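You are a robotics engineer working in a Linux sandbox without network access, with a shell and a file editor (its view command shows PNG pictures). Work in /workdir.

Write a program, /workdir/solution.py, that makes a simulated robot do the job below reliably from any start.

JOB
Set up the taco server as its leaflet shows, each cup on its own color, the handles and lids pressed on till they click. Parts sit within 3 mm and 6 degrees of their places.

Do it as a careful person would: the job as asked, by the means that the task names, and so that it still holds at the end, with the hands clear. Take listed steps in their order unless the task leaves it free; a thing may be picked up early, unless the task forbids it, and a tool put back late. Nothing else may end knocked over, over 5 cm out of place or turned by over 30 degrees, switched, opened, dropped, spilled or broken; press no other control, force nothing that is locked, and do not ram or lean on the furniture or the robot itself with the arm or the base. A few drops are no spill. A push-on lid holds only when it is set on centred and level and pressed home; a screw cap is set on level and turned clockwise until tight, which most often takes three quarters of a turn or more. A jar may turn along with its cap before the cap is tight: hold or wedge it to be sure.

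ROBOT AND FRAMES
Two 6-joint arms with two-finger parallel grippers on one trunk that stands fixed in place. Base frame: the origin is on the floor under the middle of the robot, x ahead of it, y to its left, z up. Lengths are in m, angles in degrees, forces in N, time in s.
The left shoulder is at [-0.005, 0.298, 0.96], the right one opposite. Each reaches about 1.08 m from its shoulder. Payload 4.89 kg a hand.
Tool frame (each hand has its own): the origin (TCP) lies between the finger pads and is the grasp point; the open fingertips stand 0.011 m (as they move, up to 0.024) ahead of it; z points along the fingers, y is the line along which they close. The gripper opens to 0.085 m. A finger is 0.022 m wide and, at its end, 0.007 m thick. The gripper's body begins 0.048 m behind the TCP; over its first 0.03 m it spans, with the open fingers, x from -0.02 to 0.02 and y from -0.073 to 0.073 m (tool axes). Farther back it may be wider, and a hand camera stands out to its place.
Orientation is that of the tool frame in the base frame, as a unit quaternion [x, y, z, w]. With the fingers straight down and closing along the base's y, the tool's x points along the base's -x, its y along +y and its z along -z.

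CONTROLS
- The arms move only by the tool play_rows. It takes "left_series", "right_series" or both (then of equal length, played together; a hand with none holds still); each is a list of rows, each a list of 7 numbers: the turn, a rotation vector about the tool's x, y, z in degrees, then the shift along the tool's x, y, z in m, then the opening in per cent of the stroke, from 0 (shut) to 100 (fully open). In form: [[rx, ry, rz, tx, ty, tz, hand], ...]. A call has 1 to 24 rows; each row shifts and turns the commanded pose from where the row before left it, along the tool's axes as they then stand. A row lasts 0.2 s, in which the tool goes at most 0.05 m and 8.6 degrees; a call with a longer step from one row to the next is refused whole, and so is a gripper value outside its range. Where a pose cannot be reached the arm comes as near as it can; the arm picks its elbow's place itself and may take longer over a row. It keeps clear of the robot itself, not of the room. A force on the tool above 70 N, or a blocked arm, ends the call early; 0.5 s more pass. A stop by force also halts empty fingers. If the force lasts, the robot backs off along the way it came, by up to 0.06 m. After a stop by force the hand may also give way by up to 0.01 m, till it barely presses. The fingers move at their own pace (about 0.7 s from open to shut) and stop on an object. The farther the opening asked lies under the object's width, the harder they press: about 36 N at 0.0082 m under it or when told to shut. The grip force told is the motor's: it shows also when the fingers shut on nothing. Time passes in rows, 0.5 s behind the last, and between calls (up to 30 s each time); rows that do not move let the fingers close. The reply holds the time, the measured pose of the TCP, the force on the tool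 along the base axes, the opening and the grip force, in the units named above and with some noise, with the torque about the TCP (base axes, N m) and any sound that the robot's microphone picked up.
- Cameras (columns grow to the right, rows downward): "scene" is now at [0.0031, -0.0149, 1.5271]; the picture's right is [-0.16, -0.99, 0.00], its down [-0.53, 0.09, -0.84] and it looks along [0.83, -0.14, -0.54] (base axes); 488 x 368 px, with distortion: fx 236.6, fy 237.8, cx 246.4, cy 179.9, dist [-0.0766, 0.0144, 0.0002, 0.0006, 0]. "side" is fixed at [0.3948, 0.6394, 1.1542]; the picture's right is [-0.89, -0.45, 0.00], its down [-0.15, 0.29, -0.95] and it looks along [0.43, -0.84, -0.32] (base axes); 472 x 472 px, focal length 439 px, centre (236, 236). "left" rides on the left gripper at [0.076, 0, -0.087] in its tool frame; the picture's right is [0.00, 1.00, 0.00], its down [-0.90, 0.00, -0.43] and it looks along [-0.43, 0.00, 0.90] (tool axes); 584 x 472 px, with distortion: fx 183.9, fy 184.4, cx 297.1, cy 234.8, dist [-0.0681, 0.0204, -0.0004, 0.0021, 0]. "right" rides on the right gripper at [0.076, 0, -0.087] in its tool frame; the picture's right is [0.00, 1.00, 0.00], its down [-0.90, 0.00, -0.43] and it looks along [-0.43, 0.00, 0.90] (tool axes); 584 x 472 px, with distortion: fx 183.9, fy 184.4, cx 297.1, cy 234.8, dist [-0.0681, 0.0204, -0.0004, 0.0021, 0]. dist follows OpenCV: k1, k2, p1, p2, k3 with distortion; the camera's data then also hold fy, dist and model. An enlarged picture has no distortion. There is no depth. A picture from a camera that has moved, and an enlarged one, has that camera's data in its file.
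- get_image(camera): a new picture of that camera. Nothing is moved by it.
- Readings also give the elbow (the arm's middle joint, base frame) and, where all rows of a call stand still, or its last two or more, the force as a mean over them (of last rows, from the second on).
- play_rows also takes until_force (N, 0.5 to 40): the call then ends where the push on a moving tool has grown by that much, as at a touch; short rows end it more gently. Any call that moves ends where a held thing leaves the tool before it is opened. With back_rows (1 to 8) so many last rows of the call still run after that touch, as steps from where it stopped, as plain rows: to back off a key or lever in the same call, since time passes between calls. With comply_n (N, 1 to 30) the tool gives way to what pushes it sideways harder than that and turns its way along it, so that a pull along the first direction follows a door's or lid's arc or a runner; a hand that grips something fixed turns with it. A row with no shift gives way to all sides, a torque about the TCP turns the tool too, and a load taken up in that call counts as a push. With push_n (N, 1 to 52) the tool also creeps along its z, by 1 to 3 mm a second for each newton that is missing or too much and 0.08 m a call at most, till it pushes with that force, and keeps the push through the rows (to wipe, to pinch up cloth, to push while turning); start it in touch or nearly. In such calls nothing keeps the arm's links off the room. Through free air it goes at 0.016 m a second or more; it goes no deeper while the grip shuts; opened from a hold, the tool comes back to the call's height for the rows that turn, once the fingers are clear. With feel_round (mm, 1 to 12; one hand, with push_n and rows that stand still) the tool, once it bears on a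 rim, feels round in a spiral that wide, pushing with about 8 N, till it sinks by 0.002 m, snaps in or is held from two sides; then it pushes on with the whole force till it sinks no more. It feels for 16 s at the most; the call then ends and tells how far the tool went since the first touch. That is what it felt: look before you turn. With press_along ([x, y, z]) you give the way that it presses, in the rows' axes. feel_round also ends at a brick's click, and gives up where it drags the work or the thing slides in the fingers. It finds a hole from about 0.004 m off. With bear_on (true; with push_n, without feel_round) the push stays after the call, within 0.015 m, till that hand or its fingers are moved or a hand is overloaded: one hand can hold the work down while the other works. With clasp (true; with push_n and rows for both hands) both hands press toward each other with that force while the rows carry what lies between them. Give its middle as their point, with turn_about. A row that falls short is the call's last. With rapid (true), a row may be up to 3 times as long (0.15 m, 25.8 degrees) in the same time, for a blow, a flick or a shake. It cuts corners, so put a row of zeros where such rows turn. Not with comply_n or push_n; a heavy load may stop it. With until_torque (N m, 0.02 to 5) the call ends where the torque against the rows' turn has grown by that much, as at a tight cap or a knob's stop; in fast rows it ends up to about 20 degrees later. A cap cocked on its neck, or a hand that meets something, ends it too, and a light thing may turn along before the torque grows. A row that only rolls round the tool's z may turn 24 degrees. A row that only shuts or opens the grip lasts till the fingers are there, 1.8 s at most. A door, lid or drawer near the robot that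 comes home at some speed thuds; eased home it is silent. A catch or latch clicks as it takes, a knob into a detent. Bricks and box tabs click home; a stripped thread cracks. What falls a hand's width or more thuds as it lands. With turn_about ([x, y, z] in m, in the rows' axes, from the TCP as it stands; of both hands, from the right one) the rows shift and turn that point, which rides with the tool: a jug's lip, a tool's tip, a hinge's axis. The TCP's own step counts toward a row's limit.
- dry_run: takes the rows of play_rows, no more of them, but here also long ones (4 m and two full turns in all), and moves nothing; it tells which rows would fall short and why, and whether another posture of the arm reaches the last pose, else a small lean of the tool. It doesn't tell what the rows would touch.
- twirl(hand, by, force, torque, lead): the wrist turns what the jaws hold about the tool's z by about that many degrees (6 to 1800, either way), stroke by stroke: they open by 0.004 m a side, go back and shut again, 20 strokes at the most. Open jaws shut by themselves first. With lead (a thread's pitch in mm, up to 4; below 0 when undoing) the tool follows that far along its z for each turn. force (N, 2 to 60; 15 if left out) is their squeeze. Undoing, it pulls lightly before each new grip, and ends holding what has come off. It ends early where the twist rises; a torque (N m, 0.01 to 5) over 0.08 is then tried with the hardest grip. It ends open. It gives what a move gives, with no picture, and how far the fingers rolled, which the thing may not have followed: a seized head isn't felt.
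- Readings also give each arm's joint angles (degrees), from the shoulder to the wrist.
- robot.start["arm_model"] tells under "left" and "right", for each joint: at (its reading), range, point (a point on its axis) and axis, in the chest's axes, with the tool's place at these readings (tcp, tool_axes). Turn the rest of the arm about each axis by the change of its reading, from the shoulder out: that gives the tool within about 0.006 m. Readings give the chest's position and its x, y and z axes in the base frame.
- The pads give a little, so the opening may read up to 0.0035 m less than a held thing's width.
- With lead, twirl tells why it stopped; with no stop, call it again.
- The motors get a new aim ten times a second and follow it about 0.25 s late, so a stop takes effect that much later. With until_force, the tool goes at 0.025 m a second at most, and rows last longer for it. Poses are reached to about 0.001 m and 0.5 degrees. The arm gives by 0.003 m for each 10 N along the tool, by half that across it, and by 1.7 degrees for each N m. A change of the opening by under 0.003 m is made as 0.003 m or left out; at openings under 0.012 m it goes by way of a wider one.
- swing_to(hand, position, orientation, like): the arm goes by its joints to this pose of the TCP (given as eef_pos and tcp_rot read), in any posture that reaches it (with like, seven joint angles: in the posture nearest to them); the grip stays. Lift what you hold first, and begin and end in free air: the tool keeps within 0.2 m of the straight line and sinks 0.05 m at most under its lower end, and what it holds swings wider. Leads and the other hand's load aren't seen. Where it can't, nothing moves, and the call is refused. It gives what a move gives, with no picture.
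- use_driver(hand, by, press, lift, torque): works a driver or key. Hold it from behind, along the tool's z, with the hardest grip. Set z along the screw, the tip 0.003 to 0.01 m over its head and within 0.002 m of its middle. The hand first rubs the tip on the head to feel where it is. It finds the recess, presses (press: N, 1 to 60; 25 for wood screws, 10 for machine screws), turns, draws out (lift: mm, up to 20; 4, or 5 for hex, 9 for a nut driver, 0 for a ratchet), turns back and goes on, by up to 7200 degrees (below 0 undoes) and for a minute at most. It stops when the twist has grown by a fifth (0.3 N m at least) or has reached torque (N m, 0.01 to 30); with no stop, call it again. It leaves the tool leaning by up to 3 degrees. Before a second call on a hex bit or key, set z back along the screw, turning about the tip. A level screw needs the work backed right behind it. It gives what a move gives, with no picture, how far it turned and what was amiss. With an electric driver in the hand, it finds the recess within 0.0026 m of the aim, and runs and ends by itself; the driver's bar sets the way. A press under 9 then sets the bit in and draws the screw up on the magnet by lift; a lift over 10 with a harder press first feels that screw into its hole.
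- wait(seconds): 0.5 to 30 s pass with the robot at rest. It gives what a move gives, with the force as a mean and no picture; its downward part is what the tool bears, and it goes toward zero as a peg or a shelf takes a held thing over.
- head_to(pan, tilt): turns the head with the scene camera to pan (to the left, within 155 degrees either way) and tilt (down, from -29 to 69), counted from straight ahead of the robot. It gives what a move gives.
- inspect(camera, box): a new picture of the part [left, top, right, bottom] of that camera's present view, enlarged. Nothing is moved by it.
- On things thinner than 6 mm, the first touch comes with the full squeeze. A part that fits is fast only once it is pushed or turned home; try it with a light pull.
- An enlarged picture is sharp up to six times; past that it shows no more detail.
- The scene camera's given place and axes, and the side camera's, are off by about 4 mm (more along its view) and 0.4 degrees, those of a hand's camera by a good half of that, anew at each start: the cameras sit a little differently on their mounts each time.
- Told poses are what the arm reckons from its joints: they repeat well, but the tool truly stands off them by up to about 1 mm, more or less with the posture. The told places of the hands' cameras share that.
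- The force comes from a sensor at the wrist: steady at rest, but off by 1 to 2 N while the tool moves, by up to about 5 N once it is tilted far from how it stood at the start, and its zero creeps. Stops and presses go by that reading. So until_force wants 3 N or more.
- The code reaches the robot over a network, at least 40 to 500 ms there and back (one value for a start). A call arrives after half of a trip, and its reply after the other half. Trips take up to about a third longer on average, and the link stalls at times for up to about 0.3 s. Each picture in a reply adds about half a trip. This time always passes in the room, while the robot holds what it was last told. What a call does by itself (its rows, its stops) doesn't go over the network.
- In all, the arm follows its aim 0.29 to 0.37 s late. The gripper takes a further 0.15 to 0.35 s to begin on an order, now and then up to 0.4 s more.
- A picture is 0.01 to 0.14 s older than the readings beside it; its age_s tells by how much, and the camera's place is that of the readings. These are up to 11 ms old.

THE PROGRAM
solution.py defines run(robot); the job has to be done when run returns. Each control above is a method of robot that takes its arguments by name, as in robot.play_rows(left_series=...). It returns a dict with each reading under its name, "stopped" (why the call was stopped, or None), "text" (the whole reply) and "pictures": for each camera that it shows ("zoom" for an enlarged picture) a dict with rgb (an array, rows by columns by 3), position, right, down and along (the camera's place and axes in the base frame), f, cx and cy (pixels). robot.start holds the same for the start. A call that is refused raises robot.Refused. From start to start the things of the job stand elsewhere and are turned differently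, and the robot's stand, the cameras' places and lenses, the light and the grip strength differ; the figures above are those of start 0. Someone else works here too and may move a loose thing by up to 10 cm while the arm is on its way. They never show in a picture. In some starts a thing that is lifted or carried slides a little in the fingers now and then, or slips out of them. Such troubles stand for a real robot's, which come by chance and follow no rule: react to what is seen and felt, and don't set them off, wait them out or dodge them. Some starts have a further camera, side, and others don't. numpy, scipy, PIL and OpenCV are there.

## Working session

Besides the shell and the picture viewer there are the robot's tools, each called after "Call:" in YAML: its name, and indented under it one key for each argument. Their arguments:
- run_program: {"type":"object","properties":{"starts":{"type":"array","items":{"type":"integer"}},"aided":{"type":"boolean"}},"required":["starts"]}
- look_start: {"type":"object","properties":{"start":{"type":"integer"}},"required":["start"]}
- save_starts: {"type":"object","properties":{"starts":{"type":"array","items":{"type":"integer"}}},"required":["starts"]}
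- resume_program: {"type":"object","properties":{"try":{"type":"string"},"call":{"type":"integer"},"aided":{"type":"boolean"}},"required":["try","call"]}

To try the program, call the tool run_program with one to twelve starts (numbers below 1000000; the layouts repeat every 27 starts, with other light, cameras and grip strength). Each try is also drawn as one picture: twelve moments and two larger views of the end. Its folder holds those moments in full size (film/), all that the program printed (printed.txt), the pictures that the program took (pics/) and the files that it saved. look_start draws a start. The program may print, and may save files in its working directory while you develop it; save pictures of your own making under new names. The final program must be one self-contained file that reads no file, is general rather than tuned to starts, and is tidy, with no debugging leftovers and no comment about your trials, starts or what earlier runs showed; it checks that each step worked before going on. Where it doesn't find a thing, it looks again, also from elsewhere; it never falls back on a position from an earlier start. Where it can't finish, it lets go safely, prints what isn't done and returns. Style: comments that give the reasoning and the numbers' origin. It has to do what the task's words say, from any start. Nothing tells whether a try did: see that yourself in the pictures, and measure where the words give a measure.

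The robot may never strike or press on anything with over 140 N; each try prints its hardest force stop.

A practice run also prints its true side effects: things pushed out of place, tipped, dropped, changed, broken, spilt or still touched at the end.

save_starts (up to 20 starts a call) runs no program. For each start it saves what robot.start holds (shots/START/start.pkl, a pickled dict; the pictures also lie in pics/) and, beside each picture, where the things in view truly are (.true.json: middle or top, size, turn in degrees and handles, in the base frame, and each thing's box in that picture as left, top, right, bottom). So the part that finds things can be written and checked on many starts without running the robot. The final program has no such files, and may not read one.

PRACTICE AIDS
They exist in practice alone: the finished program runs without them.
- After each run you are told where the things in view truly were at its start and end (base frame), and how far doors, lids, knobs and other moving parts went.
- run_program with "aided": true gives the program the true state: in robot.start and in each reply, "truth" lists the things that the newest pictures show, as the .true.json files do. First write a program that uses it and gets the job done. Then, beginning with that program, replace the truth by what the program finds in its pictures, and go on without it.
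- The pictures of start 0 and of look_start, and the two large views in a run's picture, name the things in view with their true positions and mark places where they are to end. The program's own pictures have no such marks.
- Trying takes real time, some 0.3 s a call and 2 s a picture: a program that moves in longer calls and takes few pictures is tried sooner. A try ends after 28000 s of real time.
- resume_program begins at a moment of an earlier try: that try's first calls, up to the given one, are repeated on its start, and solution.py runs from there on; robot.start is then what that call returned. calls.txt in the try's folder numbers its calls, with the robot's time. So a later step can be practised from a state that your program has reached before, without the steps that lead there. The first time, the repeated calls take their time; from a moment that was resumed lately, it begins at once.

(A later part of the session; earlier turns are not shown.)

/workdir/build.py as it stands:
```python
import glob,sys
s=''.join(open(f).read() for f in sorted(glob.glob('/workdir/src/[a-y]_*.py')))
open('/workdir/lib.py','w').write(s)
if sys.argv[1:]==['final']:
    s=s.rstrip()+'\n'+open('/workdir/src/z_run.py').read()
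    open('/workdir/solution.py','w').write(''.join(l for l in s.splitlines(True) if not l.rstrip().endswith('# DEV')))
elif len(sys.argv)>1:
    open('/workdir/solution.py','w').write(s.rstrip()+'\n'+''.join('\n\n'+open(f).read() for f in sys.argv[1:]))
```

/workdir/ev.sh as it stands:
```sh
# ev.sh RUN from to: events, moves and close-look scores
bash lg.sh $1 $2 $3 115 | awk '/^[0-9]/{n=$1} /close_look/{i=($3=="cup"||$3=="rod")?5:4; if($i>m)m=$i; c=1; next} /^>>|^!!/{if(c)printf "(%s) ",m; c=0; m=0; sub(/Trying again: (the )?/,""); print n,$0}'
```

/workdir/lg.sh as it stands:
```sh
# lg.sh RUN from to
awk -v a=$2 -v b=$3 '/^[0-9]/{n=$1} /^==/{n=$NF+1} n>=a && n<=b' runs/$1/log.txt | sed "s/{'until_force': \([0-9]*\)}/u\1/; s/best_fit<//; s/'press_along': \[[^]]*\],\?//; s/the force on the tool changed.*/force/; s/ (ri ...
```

View /tmp/end_056.png

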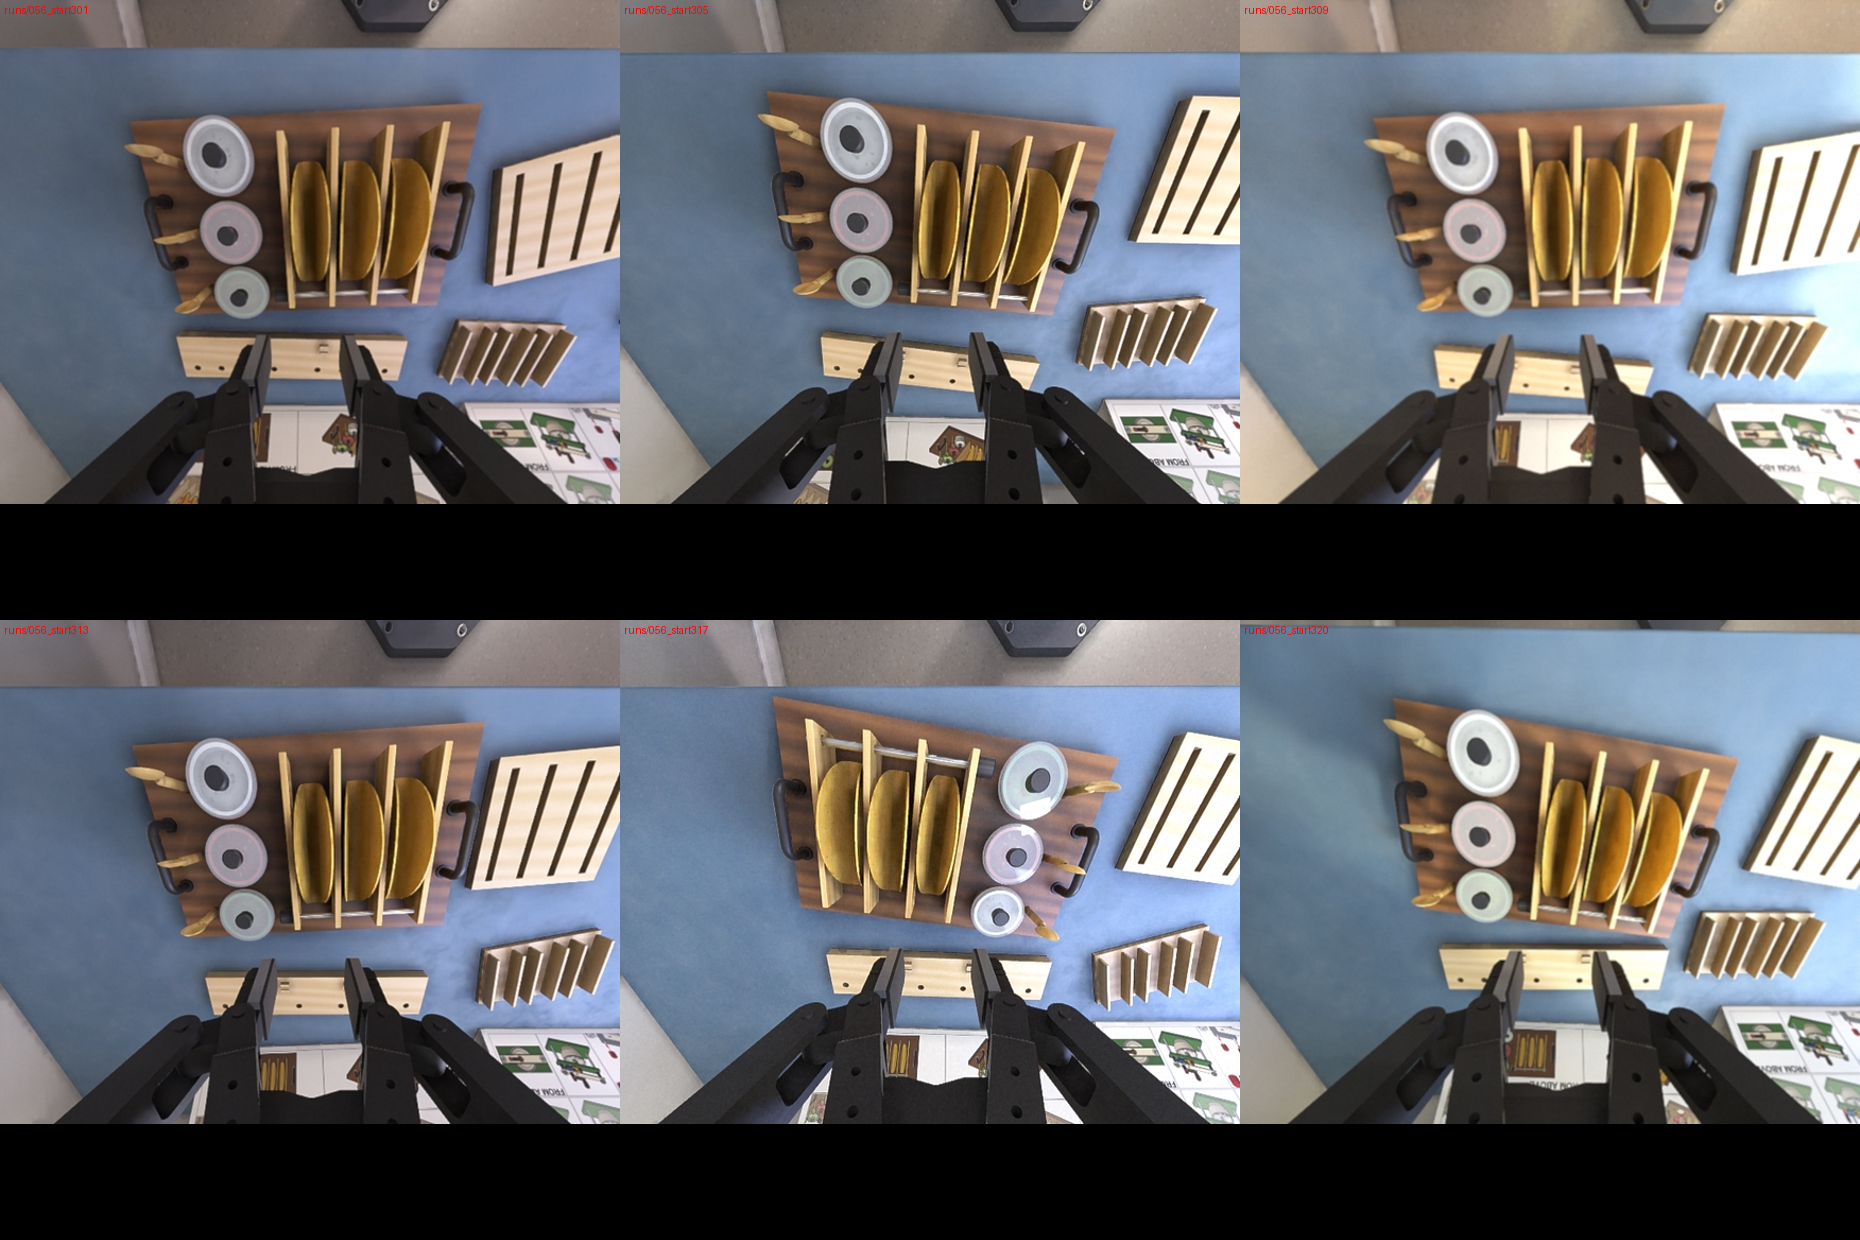

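```bash
cd /workdir && python3 build.py dev_log.py dev_job.py && cat src/g_survey.py
```

```text
# --------------------------------------------------------------------------
# Looking over the table
# --------------------------------------------------------------------------

# Large parts come first: each one that is found hides false matches of the smaller ones.
KIT = {BOARD: 1, DIVIDER: 4, SHELL: 3, SPOON: 3, **dict.fromkeys(CUPS.values(), 1),
       ROD: 1, HANDLE: 2, LID: 3}
# From here neither arm hides the table from the head's camera.
PARKED = {'right': (0.32, -0.5, 1.0), 'left': (0.45, 0.5, 1.05)}


class Survey:
    """Keeps the room's model up to date."""

    def __init__(self, room):
        self.room, self.rig = room, room.rig
        self.stale = True  # is a new look over the table due?
        self.mirages = []  # (shape, place) of sightings that a close look did not bear out
        self.missed = set()  # the shapes of which a part went missing: it may have tumbled

    def park(self, arm):
        if norm(place_of(arm.pose) - PARKED[arm.side]) > 0.02:
            self.room.travel(arm, shift(PARKED[arm.side]) @ DOWN)

    def begin(self):
        """Find the table, the leaflets and the base, and true up the cameras on the base."""
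        room, head = self.room, self.rig.head
        for arm in self.rig.arms[::-1]:
            arm.move(shift(PARKED[arm.side]) @ DOWN, ROW_SHIFT)
        for y in (-0.3, 0.0, -0.6, 0.3):
            self.rig.face(np.array([0.8, y, room.height]))
            wide = head.view(lattice((0.5, 1.4), (y - 0.8, y + 0.8), [room.height]))
            room.find_edges(wide)
            guesses = candidates(BASE, BASE.rests, [wide], room.cells[room.top], (), 6 * MM)
            if any(self.seek_base(place_of(guess)) for guess in distinct(guesses, BASE, 2)):
                break
        else:
            raise Setback('the base is not in sight')
        self.note_leaflets(wide)
        self.measure_base(self.rig.arms[0])
        self.true_up(head)
        wide.pose = wide.pose @ head.error
        room.find_edges(wide)
        self.note_leaflets(wide)
        self.measure_front(self.rig.arms[0])

    def measure_front(self, arm):
        """Measure the table's front edge from above: the head takes its face for more table."""
        room = self.room
        edge, views = room.front @ shift(carry(inv(room.front), -0.1 * Y) * Y + 0.01 * X), []
        for end in EDGE.bounds:
            room.travel(arm, room.lookout(arm, carry(edge, end / 2 + 0.08 * X), 0.3))
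            views.append(arm.camera.view(carry(edge, [0 * end, end])))
        edge = home_in(EDGE, edge[None], views, (0.01, 0, 0, 0, 0, 0.5))
        fit = Fit(EDGE, edge, views, (0.01, 1e-5, 1e-5, 1e-3, 1e-3, 1))
        if fit.score > 0.5:
            room.put_front(place_of(fit.pose), swing(fit.pose, X))

    def note_leaflets(self, view):
        room = self.room
        fits = find(LEAFLET, [view], room.cells[room.top], 2)[:2]
        room.parts = [room.base] + [Part(LEAFLET, fit.pose) for fit in fits if fit.score > 0.5]

    def seek_base(self, near):
        """Look for the base with the head's camera, round a place."""
        room = self.room
        view = self.rig.head.view(near + lattice((-0.2, 0.2), (-0.27, 0.27), [0]))
        places = room.cells[room.top & (norm(room.cells - near) < 0.15)]
        fits = find(room.landmark, [view], places, 1, hints=[room.base.pose] if room.base else ())
        if not fits or fits[0].score < 0.3:
            return False
        x, y, _ = place_of(fits[0].pose)
        yaw = heading(swing(fits[0].pose, X))
        level = shift((x, y, room.height)) @ turn(Z, yaw) @ BASE.rests[0]
        room.base = room.base or Part(BASE, level)
        room.put_base(level)
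        return True

    def measure_base(self, arm):
        """Measure how the hand's camera sits, and with it the base and the table's height."""
        room, views = self.room, []
        for spin, lean in ((0, (0, -25)), (0, (0, 0)), (150, (15, 0)), (-150, (-15, 0))):
            toward = swing(turn(np.r_[lean, 0]), -Z)
            room.travel(arm, room.lookout(arm, room.base.middle, 0.25, toward, (spin,)))
            views.append(arm.camera.view(room.base.surround(0.015)))
        pose = home_in(BASE, room.base.pose[None], views, (0.01, 0.01, 0.01, 0, 0, 1))
        arm.camera.error, pose = mount_error(views, pose)
        arm.camera.trued = True
        room.put_base(pose)
        room.height = pose[2, 3] - BASE_THICK * MM

    def true_up(self, camera):
        """Measure how a camera sits, from one view of the base, whose pose is known."""
        room = self.room
        if camera.arm:
            room.travel(camera.arm, room.lookout(camera.arm, room.base.middle, 0.3))
        view = camera.view(room.base.surround(0.02))
        told = view.pose
        camera.trued = self.align(view, (4 * MM, 4 * MM, 8 * MM, 0.4, 0.4, 0.4))
        camera.error = inv(told) @ view.pose

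    def align(self, view, slack):
        """Correct the pose of a view so that it shows the base where it is."""
        shape, base = self.room.landmark, self.room.base.pose
        screens = self.room.screens(but=self.room.base)
        seen = home_in(shape, base[None], [view], (*[2 * slack[0]] * 3, 0, 0, slack[5]))
        fit = Fit(shape, seen, [view], slack, view.pose, screens=screens, expected=base)
        if fit.score > 0.4:
            view.pose = base @ inv(fit.pose) @ view.pose
        return fit.score > 0.4

    def views_on_base(self, arm, points):
        """Views of some points from a hand and from the head, with the base measured anew."""
        room = self.room
        near, far = arm.camera.view(points), self.rig.head.view(points)
        fit = best_fit(room.landmark, room.base.pose, [near], (4 * MM, 4 * MM, 0, 0, 0, 1),
                       (1 * MM, 1 * MM, 0.5 * MM, 0.05, 0.05, 0.2), room.screens(but=room.base),
                       shift(points.mean(0)))
        if fit.score < 0.4:
            raise Lost('the base is not where it was')
        room.put_base(fit.pose)
        return [near, far] if self.align(far, (1 * MM, 1 * MM, 1e-5, 1e-3, 1e-3, 0.05)) else [near]

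    def take_stock(self, stagger=0.0):
        """Find all loose parts, in views from the head and from above. They lie round the base."""
        room, arm = self.room, self.rig.arms[0]
        for each in self.rig.arms:
            self.park(each)
        if len(room.parts) > 3:
            self.seek_base(room.base.middle)
        cells = room.cells[room.top]
        front, right = cells.min(0)[:2]
        bounds = np.linspace(right, room.base.middle[1] + 0.55 + abs(stagger), 5)
        tiles = [lattice(front + np.array(xs), ys, (room.height, room.height + 0.06))
                 for i, ys in enumerate(zip(bounds - 0.02, bounds[1:] + 0.02))
                 for xs in ((0, 0.32), (0.27, 0.59))[::(-1) ** i]]
        views = [self.rig.head.view(tile) for tile in tiles]
        for tile in tiles:
            middle = tile.mean(0)
            room.travel(arm, room.lookout(arm, middle + (stagger, stagger, 0), 0.3))
            views.append(arm.camera.view(middle + lattice((-0.16, 0.16), (-0.18, 0.18), [0])))
        self.sort_out(views)
        self.stale = False

    def sort_out(self, views):
        room, hints = self.room, {}
        room.parts = [part for part in room.parts
                      if part.seated or part.astray or part.shape in (BASE, LEAFLET)]
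        fresh = room.parts
        on_base = room.distance_from([room.base]) < 6 * MM
        places = room.cells + Z * BASE_THICK * MM * on_base[..., None]
        for shape, count in KIT.items():
            for view in views:
                view.block([(part.pose, part.shape.solids) for part in fresh])
            count -= sum(part.shape is shape for part in room.parts)
            possible = room.top & (~on_base | (shape in self.missed))
            fits = count and find(shape, views, places[possible], count, room.parts,
                                  hints.get(shape, ()), shape in self.missed)
            fresh = [Part(shape, fit.pose) for fit in sorted(fits or (), key=self.doubt)[:count]]
            room.parts = room.parts + fresh
            if shape is BOARD and fresh:
                hints = {shape: fresh[0].pose @ poses for shape, poses in ON_THE_BOARD.items()}
        room.find_clutter(views)

    def views_round(self, points, distance, sides):
        """Views of some points from the head, and from the right hand on so many sides."""
        room, arm, views = self.room, self.rig.arms[0], []
        self.park(self.rig.other(arm))
        for toward in unit(circle(-Z, 0.5, sides)[1:]):
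            with suppress(Blocked):
                room.travel(arm, room.lookout(arm, points.mean(0), distance, toward))
                views.append(arm.camera.view(points))
        views.append(self.rig.head.view(points))
        for view in views:
            view.block(room.screens())
        return views

    def trace(self, part):
        """Find out how a part lies that has fallen, looking ever farther round where it fell."""
        room, shape, looks = self.room, part.shape, []
        ends = (part.middle + [[0 * Z], [0.7 * part.trail]]) * (1, 1, 0)
        room.parts.remove(part)
        self.missed.add(shape)
        screens = room.screens()
        # It may have dropped into a hole of the base or the board, but it is none of its fellows.
        fellow = [shape.bounds + [[-4 * MM], [4 * MM]]]
        solids = [(other.pose, fellow if other.shape is shape else other.shape.solids)
                  for other in room.parts if other.shape not in (BASE, BOARD)]
        for scatter in (0.03, 0.05, 0.08):
            wide = 0.05 + 3 * scatter
            square = lattice((-wide, wide), (-wide, wide), [room.height + 0.02])
            views = self.views_round(np.vstack(ends + square), 0.25, 5)
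            for view, other in itertools.product(views, room.parts):
                view.explain(other.shape, other.pose)
            fits = find_anyhow(part, views, room.height, scatter, screens, solids)
            if fits:
                guess = Part(shape, min(fits, key=self.doubt).pose)
                looks.append(self.close_look(guess))
                if looks[-1].score > 0.5:
                    break
                self.mirages.append((shape, guess.middle))
        if not any(fit.score > 0.3 for fit in looks):
            raise Lost(f'the fallen {shape.name} is not in sight')
        part.pose, part.trail = max(looks, key=lambda fit: fit.score).pose, 0 * Z
        room.parts.append(part)

    def trace_all(self):
        for part in [part for part in self.room.parts if part.astray]:
            self.trace(part)

    def close_look(self, part):
        """Fit a fallen part in views from three sides. If it may as well be lying flat, it is."""
        room, shape = self.room, part.shape
        views = self.views_round(part.surround(0.01), 0.22, 3)
        free = free_fit(shape, part.pose, views, room.screens())
        floor = room.height + BASE_THICK * MM * room.is_on_base(part.middle)
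        flat = free_fit(shape, shape.toppled(free.pose, floor), views, room.screens(),
                        (3 * MM, 3 * MM, 0.1 * MM, 0.1, 0.1, 5))
        return flat if flat.score > 0.9 * free.score else free

    def miss(self, part):
        """Note that a part is not as it was seen. If that happens again, it may be leaning."""
        if not part.astray:  # else a close look has had its say
            self.mirages.append((part.shape, part.middle))
            part.astray = part.shape in self.missed
            self.missed.add(part.shape)

    def doubt(self, fit):
        middle = carry(fit.pose, fit.shape.middle)
        failures = sum(shape is fit.shape and norm(place - middle) < 0.015
                       for shape, place in self.mirages)
        return -fit.score * 0.5 ** failures
```

Call:
run_program:
  starts: [313,320]
  aided: true

```text
start 313: the program ran to its end; ended at 1660 s after 840 calls; force stops 0; side effects: none; picture: runs/057_start313/film.png
truly, at the start (base frame, m): taco server base middle [0.721, -0.338, 0.75], turned -87.0 degrees; rack divider middle [0.693, -0.023, 0.77], turned -85.0 degrees; rack divider middle [0.696, -0.059, 0.77], turned -85.0 degrees; rack divider middle [0.699, -0.095, 0.77], turned -85.0 degrees; rack divider middle [0.702, -0.131, 0.77], turned -85.0 degrees; taco shell middle [0.879, 0.044, 0.775], turned -78.0 degrees; taco shell middle [0.89, -0.009, 0.775], turned -78.0 degrees; taco shell middle [0.689, 0.069, 0.767], turned -103.0 degrees; tie rod middle [0.908, -0.34, 0.766], turned -180.0 degrees; guacamole cup middle [0.943, -0.683, 0.759], turned -87.0 degrees; dip spoon middle [0.948, -0.4, 0.79], turned -90.0 degrees; salsa cup middle [0.846, -0.568, 0.759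], turned -178.0 degrees; dip spoon middle [0.948, -0.435, 0.79], turned -90.0 degrees; sour cream cup middle [0.686, -0.564, 0.759], turned -10.0 degrees; dip spoon middle [0.948, -0.47, 0.79], turned -90.0 degrees; carrying handle middle [0.948, -0.225, 0.771], turned 0.0 degrees
truly, at the end (base frame, m): taco server base middle [0.717, -0.34, 0.75], turned -89.0 degrees; rack divider middle [0.717, -0.36, 0.776], turned -89.0 degrees; rack divider middle [0.717, -0.316, 0.776], turned -89.0 degrees; rack divider middle [0.716, -0.272, 0.776], turned -89.0 degrees; rack divider middle [0.715, -0.228, 0.776], turned -89.0 degrees; taco shell middle [0.715, -0.25, 0.787], turned -89.0 degrees; taco shell middle [0.718, -0.338, 0.787], turned -89.0 degrees; taco shell middle [0.716, -0.294, 0.787], turned -89.0 degrees; tie rod middle [0.785, -0.297, 0.785], turned -179.0 degrees; guacamole cup middle [0.783, -0.415, 0.77], turned -95.0 degrees; dip spoon middle [0.719, -0.461, 0.791], turned -89.0 degrees; salsa cup middle [0.719, -0.416, 0.77], turned -170.0 degrees; dip spoon middle [0.783, -0.459, 0.791], turned -89.0 degrees; sour cream cup middle [0.655, -0.417, 0.77], turned 9.0 degrees; dip spoon middle [0.655, -0.461, 0.791], turned -89.0 degrees; carrying handle middle [0.714, -0.192, 0.774], turned -89.0 degrees
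106 divider did not come along. | 185 tie rod does not go into its place. | 249 tie rod does not go into its place. | 314 tie rod does not go into its place. | 345 tie rod needs another grip. | 451 held thing left tool. | 483 jaws missed handle. | 553 handle does not sit right. | 840 ALL DONE |

start 320: the program ran to its end; ended at 841 s after 453 calls; force stops 0; side effects: none; picture: runs/057_start320/film.png
truly, at the start (base frame, m): taco server base middle [0.76, -0.368, 0.75], turned -95.0 degrees; rack divider middle [0.74, -0.01, 0.77], turned -99.0 degrees; rack divider middle [0.735, -0.045, 0.77], turned -99.0 degrees; rack divider middle [0.729, -0.081, 0.77], turned -99.0 degrees; rack divider middle [0.724, -0.117, 0.77], turned -99.0 degrees; taco shell middle [0.922, 0.023, 0.767], turned -87.0 degrees; taco shell middle [0.892, -0.105, 0.775], turned -90.0 degrees; taco shell middle [0.892, -0.159, 0.775], turned -90.0 degrees; tie rod middle [0.908, -0.39, 0.766], turned -180.0 degrees; guacamole cup middle [0.692, -0.783, 0.759], turned -130.0 degrees; dip spoon middle [0.948, -0.45, 0.79], turned -90.0 degrees; salsa cup middle [0.96, -0.648, 0.759], turned 84.0 degrees; dip spoon middle [0.948, -0.485, 0.79], turned -90.0 degrees; sour cream cup middle [0.841, -0.744, 0.759], turned 124.0 degrees; dip spoon middle [0.948, -0.52, 0.79], turned -90.0 degrees; carrying handle middle [0.999, -0.221, 0.765], turned 162.0 degrees
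truly, at the end (base frame, m): taco server base middle [0.757, -0.37, 0.75], turned -94.0 degrees; rack divider middle [0.756, -0.39, 0.776], turned -94.0 degrees; rack divider middle [0.759, -0.347, 0.776], turned -94.0 degrees; rack divider middle [0.762, -0.303, 0.776], turned -94.0 degrees; rack divider middle [0.766, -0.259, 0.776], turned -94.0 degrees; taco shell middle [0.765, -0.281, 0.787], turned -95.0 degrees; taco shell middle [0.758, -0.367, 0.787], turned -94.0 degrees; taco shell middle [0.761, -0.325, 0.787], turned -95.0 degrees; tie rod middle [0.83, -0.334, 0.785], turned -4.0 degrees; guacamole cup middle [0.816, -0.452, 0.77], turned -70.0 degrees; dip spoon middle [0.812, -0.495, 0.791], turned -95.0 degrees; salsa cup middle [0.752, -0.447, 0.77], turned 94.0 degrees; dip spoon middle [0.748, -0.49, 0.791], turned -95.0 degrees; sour cream cup middle [0.688, -0.442, 0.77], turned 135.0 degrees; dip spoon middle [0.685, -0.486, 0.791], turned -96.0 degrees; carrying handle middle [0.769, -0.223, 0.774], turned 86.0 degrees
122 tie rod needs another grip. | 453 ALL DONE |
```

```bash
cd /workdir; bash ev.sh 057_start313 0 600; bash lg.sh 057_start313 150 186 170
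```

```text
45 >> divider tilt 1 at [ .693 -.024 .771] seat(r w6 t1>0 c1) 0s
47 >> divider tilt 0 at [ .693 -.024 .771] seat(r w6 t0>0 c1) 0s
62 >> divider tilt 1 at [ .695 -.059 .771] seat(r w6 t1>0 c0) 0s
65 >> divider tilt 1 at [ .696 -.059 .771] seat(r w6 t1>0 c0) 0s
79 >> divider tilt 0 at [ .698 -.095 .771] seat(r w6 t0>0 c0) 0s
82 >> divider tilt 0 at [ .699 -.095 .771] seat(r w6 t0>0 c0) 0s
96 >> divider tilt 0 at [ .701 -.131 .771] seat(r w6 t0>0 c0) 0s
99 >> divider tilt 0 at [ .701 -.131 .771] seat(r w6 t0>0 c0) 0s
106 !! divider did not come along.
(.68) 128 >> divider tilt 0 at [ .701 -.131 .771] seat(r w6 t7>7 c17) 0s
131 >> divider tilt 0 at [ .701 -.131 .771] seat(r w6 t7>7 c17) 0s
148 >> tie rod tilt 0 at [ .908 -.34 .768] seat(r w6 t36>36 c45) 0s
185 !! tie rod does not go into its place.
(.61) 212 >> tie rod tilt 9 at [ .908 -.339 .766] seat(r w6 t36>37 c60) 0s
249 !! tie rod does not go into its place.
(.60) 276 >> tie rod tilt 35 at [ .907 -.338 .766] seat(r w6 t45>45 c68) 0s
314 !! tie rod does not go into its place.
(.60) 341 >> tie rod tilt 4 at [ .907 -.336 .767] table(r w16 t0>4 c133) 23s
344 !! tie rod needs another grip.
(.59) 366 >> tie rod tilt 31 at [ .907 -.336 .767] table(r w6 t0>3 c128) 21s
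(.57) 396 >> tie rod tilt 23 at [ .861 -.201 .746] seat(r w6 t7>0 c18) 0s
422 >> handle tilt 0 at [ .947 -.226 .773] seat(r w10 t8>8 c4) 0s
444 >> handle tilt 94 at [ .98 -.166 .748] table(r w74 t15>15 c11) 10s
451 !! stopped in row 5: the held thing left the tool.
(.72) 473 >> handle tilt 127 at [ .959 -.179 .758] table(r w74 t5>5 c78) 8s
483 !! jaws missed the handle.
(.70) 504 >> handle tilt 94 at [ .997 -.187 .748] table(r w74 t15>15 c63) 10s
(.70) 534 >> handle tilt 94 at [.631 .178 .748] seat(r w74 t51>44 c118) 0s
551 !! handle does not sit right.
(.78) 583 >> white cup tilt 0 at [ .685 -.565 .761] seat(r w54 t0>0 c0) 1s
== tie rod 150
>> tie rod tilt 0 at [ .908 -.34 .768] seat(r w6 t36>36 c45) 0s
 misfit tie rod [ 0. -0. -0.] .0
151 r 21 25.8 [.9077, -.3518, .8306] F [-.3, -1.9, -.3] w .0221 .2 
 fit tie rod look .70 [53] [-.5 .3 -.1 -0. 0. .1]
 fit tie rod look .70 [53] [-.5 .2 -0. -0. 0. .6]
153 r 4 21.1 [.9077, -.3518, .8308] F [-.4, -2.1, -.3] w .018 .0 
154 r 4 21.1 u10 [.9076, -.3811, .7897] F [.3, -2.3, -.2] w .018 .0 
155 r 1 .0 [.9076, -.381, .7898] F [.4, -2.0, -.3] w .006 36.9 
156 r 5 .0 [.9076, -.3811, .8154] F [-.5, -2.1, -.8] w .006 36.7 
157 r 10 .0 [.7958, -.4923, .8096] F [-.3, -1.4, -.6] w .006 36.9 
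 fit base views_on_base .88 [44] [-.5 .5 -.1 0. 0. -0. ]
 fit base views_on_base .88 [44] [-.6 .5 -.1 0. 0. .1]
 fit base align<views_on_base .72 [334] [ .5 -.5 -.3 0. 0. -0. ]
 fit tie rod sight .56 [20, 37] [-.3 .2 .1 0. .2 -0. ]
 fit tie rod sight .70 [22, 40] [ .8 .2 -6.4 0. -.4 -0. ]
160 r 2 .0 [.7963, -.4912, .8157] F [.0, -1.0, -.7] w .006 36.9 
 fit base views_on_base .89 [42] [ .1 -.3 .1 -0. -0. 0. ]
 fit base views_on_base .89 [42] [ .1 -.5 0. -0. 0. .1]
 fit base align<views_on_base .72 [339] [ .2 -.3 -.3 0. 0. -0. ]
 fit tie rod sight .63 [22, 41] [ .2 -.1 0. -0. -.1 0. ]
 fit tie rod sight .57 [21, 38] [-.9 -.1 5.8 -0. .9 0. ]
163 r 2 .0 [.7955, -.4843, .8166] F [.1, -1.5, -1.7] w .006 37.3 
164 r 24 .0 {'until_force': 3.5} [.7953, -.4757, .8158] F [-.7, -3.6, -1.0] w .006 37.1 stopped in row 6: force
 to go 10.2
165 r 2 .0 [.7959, -.491, .817] F [-.5, -1.4, -.6] w .006 36.9 
 fit base views_on_base .88 [43] [-.1 .2 -.1 0. 0. 0. ]
 fit base views_on_base .88 [44] [-.1 .3 -0. 0. 0. 0. ]
 fit base align<views_on_base .72 [339] [ .3 -.5 -.3 0. 0. -0. ]
 fit tie rod sight .61 [22, 41] [ .1 .1 -.1 0. -.1 0. ]
 fit tie rod sight .55 [22, 38] [-1. .1 5.5 0. 1. 0. ]
168 r 2 .0 [.7961, -.4841, .8176] F [.2, -1.3, -1.5] w .006 37.0 
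169 r 24 .0 {'until_force': 3.5} [.7956, -.4754, .8177] F [-.6, -2.4, -.7] w .006 37.0 stopped in row 6: force
 to go 10.1
170 r 2 .0 [.7959, -.491, .8166] F [-.6, -.8, -1.1] w .006 37.1 
 fit base views_on_base .88 [42] [ .1 .1 -.1 0. 0. 0. ]
 fit base views_on_base .88 [42] [ .1 .2 -0. 0. 0. -0. ]
 fit base align<views_on_base .71 [344] [ .1 -.5 -.4 0. 0. -0. ]
 fit tie rod sight .63 [22, 41] [.2 .3 .1 0. 0. 0. ]
 fit tie rod sight .59 [22, 38] [-1.1 .3 6.3 0. .9 0. ]
173 r 2 .0 [.7949, -.4842, .8165] F [-.3, -1.6, -.2] w .006 36.8 
174 r 24 .0 {'until_force': 3.5} [.7938, -.4755, .8168] F [.5, -3.0, -.6] w .006 36.5 stopped in row 5: force
 to go 10.2
175 r 2 .0 [.7963, -.491, .8169] F [-.2, -1.1, -.8] w .006 36.5 
 fit base views_on_base .88 [42] [-.1 -0. 0. -0. 0. -0. ]
 fit base views_on_base .88 [42] [-.1 -.1 -0. -0. 0. -0. ]
 fit base align<views_on_base .71 [344] [ .1 -.5 -.4 0. 0. -0. ]
 fit tie rod sight .62 [22, 40] [ 0. -0. 0. -0. .1 -0. ]
 fit tie rod sight .60 [22, 38] [-1.1 -.1 5. -0. 1.9 0. ]
178 r 2 .0 [.7952, -.4841, .8156] F [.2, -1.3, .0] w .006 36.3 
179 r 24 .0 {'until_force': 3.5} [.7943, -.4763, .8151] F [-.1, -2.5, -.8] w .006 37.0 stopped in row 5: force
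 to go 101.2
180 r 2 .0 [.7957, -.4909, .8165] F [.4, -1.1, -1.1] w .006 37.1 
 fit base views_on_base .89 [42] [-.3 -0. 0. -0. 0. -0. ]
 fit base views_on_base .89 [42] [-.4 -.1 0. -0. 0. 0. ]
 fit base align<views_on_base .71 [335] [ .6 -.6 -.4 0. 0. -0. ]
 fit tie rod sight .62 [22, 40] [-.2 .1 -0. 0. .1 -0. ]
 fit tie rod sight .57 [20, 38] [-1.5 .1 4.9 0. 1.7 0. ]
183 r 2 .0 [.7958, -.4836, .8152] F [-.3, -1.4, .0] w .006 37.7 
184 r 24 .0 {'until_force': 3.5} [.7958, -.4754, .8152] F [-.7, -2.9, -1.6] w .006 36.7 stopped in row 6: force
 to go 10.5
185 r 2 .0 [.7956, -.4903, .8169] F [.4, -2.1, -.8] w .006 36.5 
!! Trying again: the tie rod does not go into its place.
186 r 4 .0 [.7956, -.4903, .8168] F [.3, -1.9, -.9] w .006 36.9 
```

```bash
cd /workdir && bash lg.sh 057_start320 112 150 170; cat t73.py; cat src/i_seats.py
```

```text
112 r 2 .0 [.7663, -.26, .823] F [.4, .0, .4] w .0061 42.5 
113 r 7 .0 u6 [.7659, -.2593, .8077] F [.5, .3, 1.1] w .0061 42.5 
 to go -.3
114 r 1 21.1 [.7663, -.2592, .8067] F [.4, .1, .5] w .0179 .2 
115 r 6 21.1 [.767, -.2597, .8561] F [.5, -.4, -.4] w .0179 .2 
 fit base views_on_base .71 [268] [-.1 -.2 0. 0. -0. -0. ]
 fit base views_on_base .71 [268] [-.1 -.2 0. 0. -0. 0. ]
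 fit base align<views_on_base .58 [303] [-.4 .2 .1 -0. -0. 0. ]
 fit divider is_home .81 [48, 68] [ .1 .1 -0. -0. -0. 0. ]
 fit divider is_home .79 [48, 63] [ .2 .3 -.2 -0. -.2 0. ]
 misfit divider [ .1 -.2 -.3] .3
118 r 10 21.1 [.8081, -.3734, .9409] F [-.5, .5, .1] w .0179 .1 
 fit base views_on_base .73 [332] [ 0. .5 -.1 -0. -0. -0. ]
 fit base views_on_base .74 [332] [ 0. .5 -.1 -0. -0. -0. ]
 fit base align<views_on_base .69 [390] [-.2 0. -0. 0. 0. -0. ]
 fit divider is_home .76 [79, 95] [-.1 .1 .1 -0. 0. -0. ]
 fit divider is_home .76 [84, 104] [-.1 .1 .2 -0. .1 -0. ]
 misfit divider [-.2 0. -.3] .8
 fit divider is_home .74 [83, 103] [ .1 .1 .1 .1 -.1 0. ]
 fit divider is_home .75 [84, 104] [ .2 .2 .2 .4 -.3 0. ]
 misfit divider [-0. -.3 -.2] .3
 fit divider is_home .79 [87, 100] [ 0. .1 .1 -0. 0. -.1]
 fit divider is_home .80 [92, 104] [ 0. .2 .3 .1 .1 -.1]
 misfit divider [ 0. -.1 -.3] .2
 fit divider is_home .75 [89, 99] [-.1 .3 -0. .1 .1 .1]
 fit divider is_home .75 [94, 104] [-.1 .6 .1 .3 .1 .1]
 misfit divider [ .1 .1 -.3] .2
== tie rod 120
>> tie rod tilt 1 at [ .907 -.391 .766] seat(r w6 t36>36 c45) 0s
 misfit tie rod [-0. 0. -0.] .0
121 r 21 25.8 [.9066, -.4038, .829] F [-2.0, -.4, .2] w .022 .0 
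 fit tie rod look .79 [55] [-.3 .5 -.1 0. 0. -.1]
 fit tie rod look .79 [53] [-.4 .5 -.1 0. 0. -.3]
!! Trying again: the tie rod needs another grip.
123 r 19 25.8 [.8078, -.3728, .9415] F [.8, -.4, .0] w .022 .0 
 fit base views_on_base .73 [332] [ .1 .1 -.1 -0. -0. 0. ]
 fit base views_on_base .73 [332] [ .1 .1 -.1 -0. -0. 0. ]
 fit base align<views_on_base .69 [390] [-.2 0. -.1 0. 0. -0. ]
 fit divider is_home .76 [82, 99] [-0. -.1 .1 -0. 0. 0. ]
 fit divider is_home .75 [84, 104] [-.1 -.2 .2 -0. 0. 0. ]
 misfit divider [-.2 -0. -.3] .8
 fit divider is_home .73 [84, 104] [ 0. 0. .1 .1 -.1 0. ]
 fit divider is_home .73 [84, 104] [ .1 .1 .2 .3 -.3 0. ]
 misfit divider [ 0. -.4 -.1] .2
 fit divider is_home .82 [89, 102] [ 0. 0. .1 -0. 0. -0. ]
 fit divider is_home .81 [92, 104] [ 0. .1 .2 .1 .1 -.1]
 misfit divider [ 0. -0. -.3] .2
 fit divider is_home .77 [91, 102] [-0. .1 0. .1 0. 0. ]
 fit divider is_home .76 [94, 104] [-.1 .1 .1 .2 .1 0. ]
 misfit divider [ 0. .1 -.3] .2
== tie rod 125
>> tie rod tilt 1 at [ .908 -.391 .766] seat(r w6 t36>37 c60) 0s
 misfit tie rod [ 0. 0. -0.] .0
126 r 20 25.8 [.8991, -.4036, .8282] F [-1.8, -.1, -.3] w .022 .1 
 fit tie rod look .69 [50] [-.1 .1 -0. 0. 0. -0. ]
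 fit tie rod look .70 [50] [-.2 .1 -0. 0. 0. -.2]
128 r 4 21.1 [.8991, -.4036, .8284] F [-1.8, .0, -.6] w .0179 .1 
129 r 4 21.1 u10 [.9049, -.4325, .7885] F [-2.2, .1, -.2] w .0179 .1 
130 r 1 .0 [.905, -.4324, .7885] F [-2.3, .2, -.5] w .0061 42.3 
131 r 5 .0 [.905, -.4322, .8136] F [-1.8, .0, -1.6] w .0061 42.6 
132 r 10 .0 [.8159, -.5348, .8083] F [-1.9, -.7, -1.0] w .0061 42.1 
 fit base views_on_base .84 [38] [-.1 .8 -.2 0. 0. 0. ]
 fit base views_on_base .87 [38] [-.1 1.3 -.1 0. 0. 0. ]
 fit base align<views_on_base .66 [305] [ 0. -.1 -.1 0. 0. -0. ]
 fit tie rod sight .56 [21, 33] [0. .4 .3 0. .3 0. ]
 fit tie rod sight .68 [23, 33] [ 1.5 1.2 -5.9 0. .1 0. ]
135 r 2 .0 [.8171, -.5269, .8084] F [-2.1, -.9, -.9] w .0061 41.9 
136 r 24 .0 {'until_force': 3.5} [.8229, -.4559, .808] F [-1.7, -.9, -1.2] w .0061 41.8 
137 r 14 .0 {'until_force': 3.5} [.8257, -.4176, .8074] F [-2.0, -.9, -1.2] w .0061 41.8 
 to go -.8
138 r 1 21.1 [.8257, -.4176, .8074] F [-2.0, -.9, -1.3] w .0179 .0 
139 r 6 21.1 [.8326, -.3884, .8468] F [-2.3, -.2, -.8] w .0179 .0 
 fit base views_on_base .83 [156] [-.4 0. 0. 0. -0. -0. ]
 fit base views_on_base .83 [156] [-.4 .1 0. 0. -0. -.1]
 fit base align<views_on_base .62 [205] [ .6 -.2 -0. -0. -0. 0. ]
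 fit tie rod is_home .53 [50, 25] [.1 .2 .2 0. .2 0. ]
 fit tie rod is_home .62 [50, 25] [ .3 .3 -.3 0. 1.1 .4]
 misfit tie rod [41.3 -.1 -.6] .1
142 r 24 .0 [.8208, -.4685, .8469] F [-.1, .2, .5] w .0 35.1 
143 r 7 .0 [.8187, -.4756, .8024] F [.3, -.4, .9] w .0 34.9 
144 r 19 .0 {'until_force': 3.5} [.8238, -.4241, .8027] F [.1, -1.9, .0] w .0 33.8 
145 r 2 .0 [.8231, -.4283, .8025] F [.0, .1, -.2] w .0 35.5 
146 r 4 .0 [.8233, -.4284, .8524] F [.2, .3, -.6] w .0 35.4 
 fit base views_on_base .71 [221] [ .3 -1. 0. -0. -0. -0. ]
 fit base views_on_base .71 [221] [ .3 -1.2 -0. -0. -0. -0. ]
 fit base align<views_on_base .63 [342] [ .1 .3 .4 -0. -0. 0. ]
 fit tie rod is_home .43 [52, 55] [-.3 -.2 -.5 0. 0. 0. ]
 fit tie rod is_home .43 [52, 54] [-.5 .4 -1.2 -0. .1 .2]
 misfit tie rod [-.3 -.2 -.5] .0
149 r 18 .0 [.8088, -.3728, .9416] F [-.1, -.2, .5] w .0 35.5 
 fit base views_on_base .74 [322] [ .3 -.1 -0. -0. -0. 0. ]
 fit base views_on_base .74 [322] [ .3 -.1 -0. -0. -0. 0. ]
 fit base align<views_on_base .69 [371] [-.4 .2 .2 0. 0. -0. ]
 fit divider is_home .77 [77, 96] [-.1 0. 0. -0. 0. -.2]
 fit divider is_home .78 [78, 99] [-.2 -0. .1 -.1 .2 -.3]
 misfit divider [-.3 -0. -.2] .7
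 fit divider is_home .76 [78, 99] [ .1 -0. .1 .1 -.1 -0. ]
 fit divider is_home .76 [78, 99] [ .1 -0. .2 .2 -.2 -.1]
 misfit divider [ .1 -.4 -0. ] .2
 fit divider is_home .80 [86, 99] [ 0. 0. .2 .1 -0. 0. ]
 fit divider is_home .80 [87, 99] [-0. .1 .4 .3 0. 0. ]
 misfit divider [ .1 -0. -.1] .2
 fit divider is_home .77 [88, 99] [ .1 -0. .1 .1 0. -.1]
 fit divider is_home .75 [89, 99] [ .1 .1 .2 .2 .1 -.1]
 misfit divider [ .1 .1 -.2] .1
 fit tie rod is_home .58 [56, 54] [-.2 .2 0. -0. -0. -0. ]
 fit tie rod is_home .58 [56, 53] [-.3 .2 -0. -0. -.2 -.2]
 misfit tie rod [-.5 .1 -.5] .0
# t73.py RUN:n ...: the 3 views at or before call n, one row each
from rec import *
rows=[]
for a in sys.argv[1:]:
    run,n=a.split(':'); V,F=rec(run); ks=[k for k in sorted(V) if k<=int(n)][-3:]; print(run,ks)
    rows.append(np.hstack([cv2.resize(cv2.imdecode(dict.__getitem__(V,k)['png'],1),(400,320)) for k in ks]))
cv2.imwrite('/tmp/o.png',np.vstack(rows)[...,::-1])
# --------------------------------------------------------------------------
# The places on the base
# --------------------------------------------------------------------------

class Seat:
    """A part's place in the base's frame. The part goes into it by depth, against outward."""

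    def __init__(self, shape, place, depth, outward=Z, short=0, snap=0):
        self.shape, self.pose = shape, shift(np.multiply(place, MM))
        self.depth, self.outward = depth * MM, outward
        self.short = short * MM  # the hand lets go this far before the end
        self.snap = snap * MM    # the last stretch, which takes a press
        self.keeper = None       # the seat whose part holds this one in
        self.part = None
        self.clicked = self.done = False
        self.adopted = False     # was its part last found in it, rather than put there?
        self.setbacks, self.failed_grips = 0, []

    @property
    def locked(self):
        return self.clicked or bool(self.keeper and self.keeper.part)

    def vacate(self):
        """Give up the part that is in this place."""
        part, self.part, self.done = self.part, None, False
        part.seated = False
        return part

    def holds(self, pose, base, raised=0.0):
        """Is a part with that pose at this place, or at most so far straight over it?"""
        shape, pose = self.shape, inv(base.pose @ self.pose) @ pose
        angle = min(norm(six_of(pose @ alike)[3:]) for alike in shape.alike)
        if shape.round_about is not None:
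            angle = np.degrees(np.arccos(min(pose[shape.round_about, shape.round_about], 1)))
        off = carry(pose, shape.middle) - shape.middle
        print('   misfit', shape.name, (off / MM).round(1), '%.1f' % angle, file=LOG)  # DEV
        # A little inside the 3 mm and 6 degrees that are asked for.
        return norm(off - np.clip(off[2], 0, raised) * Z) < 2.5 * MM and angle < 5


def seats_in_order():
    """All places, step by step as on the leaflet."""
    dividers = [Seat(DIVIDER, (x, 0, 0), 10) for x in SLOTS_X[::-1]]
    # The knob is heavy: let go of sooner, the rod would lever a divider out of its slot.
    rod = Seat(ROD, (SLOTS_X[-1] + 3, ROD_Y, ROD_Z), ROD_SHAFT, X, short=42)
    handles = [Seat(HANDLE, (x, 0, 0), HANDLE_PIN, snap=8) for x in (-HANDLE_X, HANDLE_X)]
    cups = [Seat(CUPS[colour], (WELL_X, y, -WELL_DEPTH), WELL_DEPTH)
            for colour, y in WELLS_Y.items()]
    lids = [Seat(LID, (WELL_X, y, CUP_HEIGHT - WELL_DEPTH - LID_SKIRT), LID_SKIRT, snap=4)
            for y in WELLS_Y.values()]
    spoons = [Seat(SPOON, (SPOON_X, y, -SPOON_DEPTH), SPOON_DEPTH) for y in WELLS_Y.values()]
    # The middle shell comes last, so that only one has to go in beside others. Shells are
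    # let go of just over the base: the fingers would crack the rims of those beside them.
    bays = np.convolve(SLOTS_X, (0.5, 0.5), 'valid')[[0, 2, 1]]
    shells = [Seat(SHELL, (x, 0, 0), 30, short=3) for x in bays]
    for seat, keeper in (*zip(cups, lids), *itertools.product([*dividers, rod], [rod])):
        seat.keeper = keeper
    return [dividers, [rod], handles, cups, lids, spoons, shells]
```

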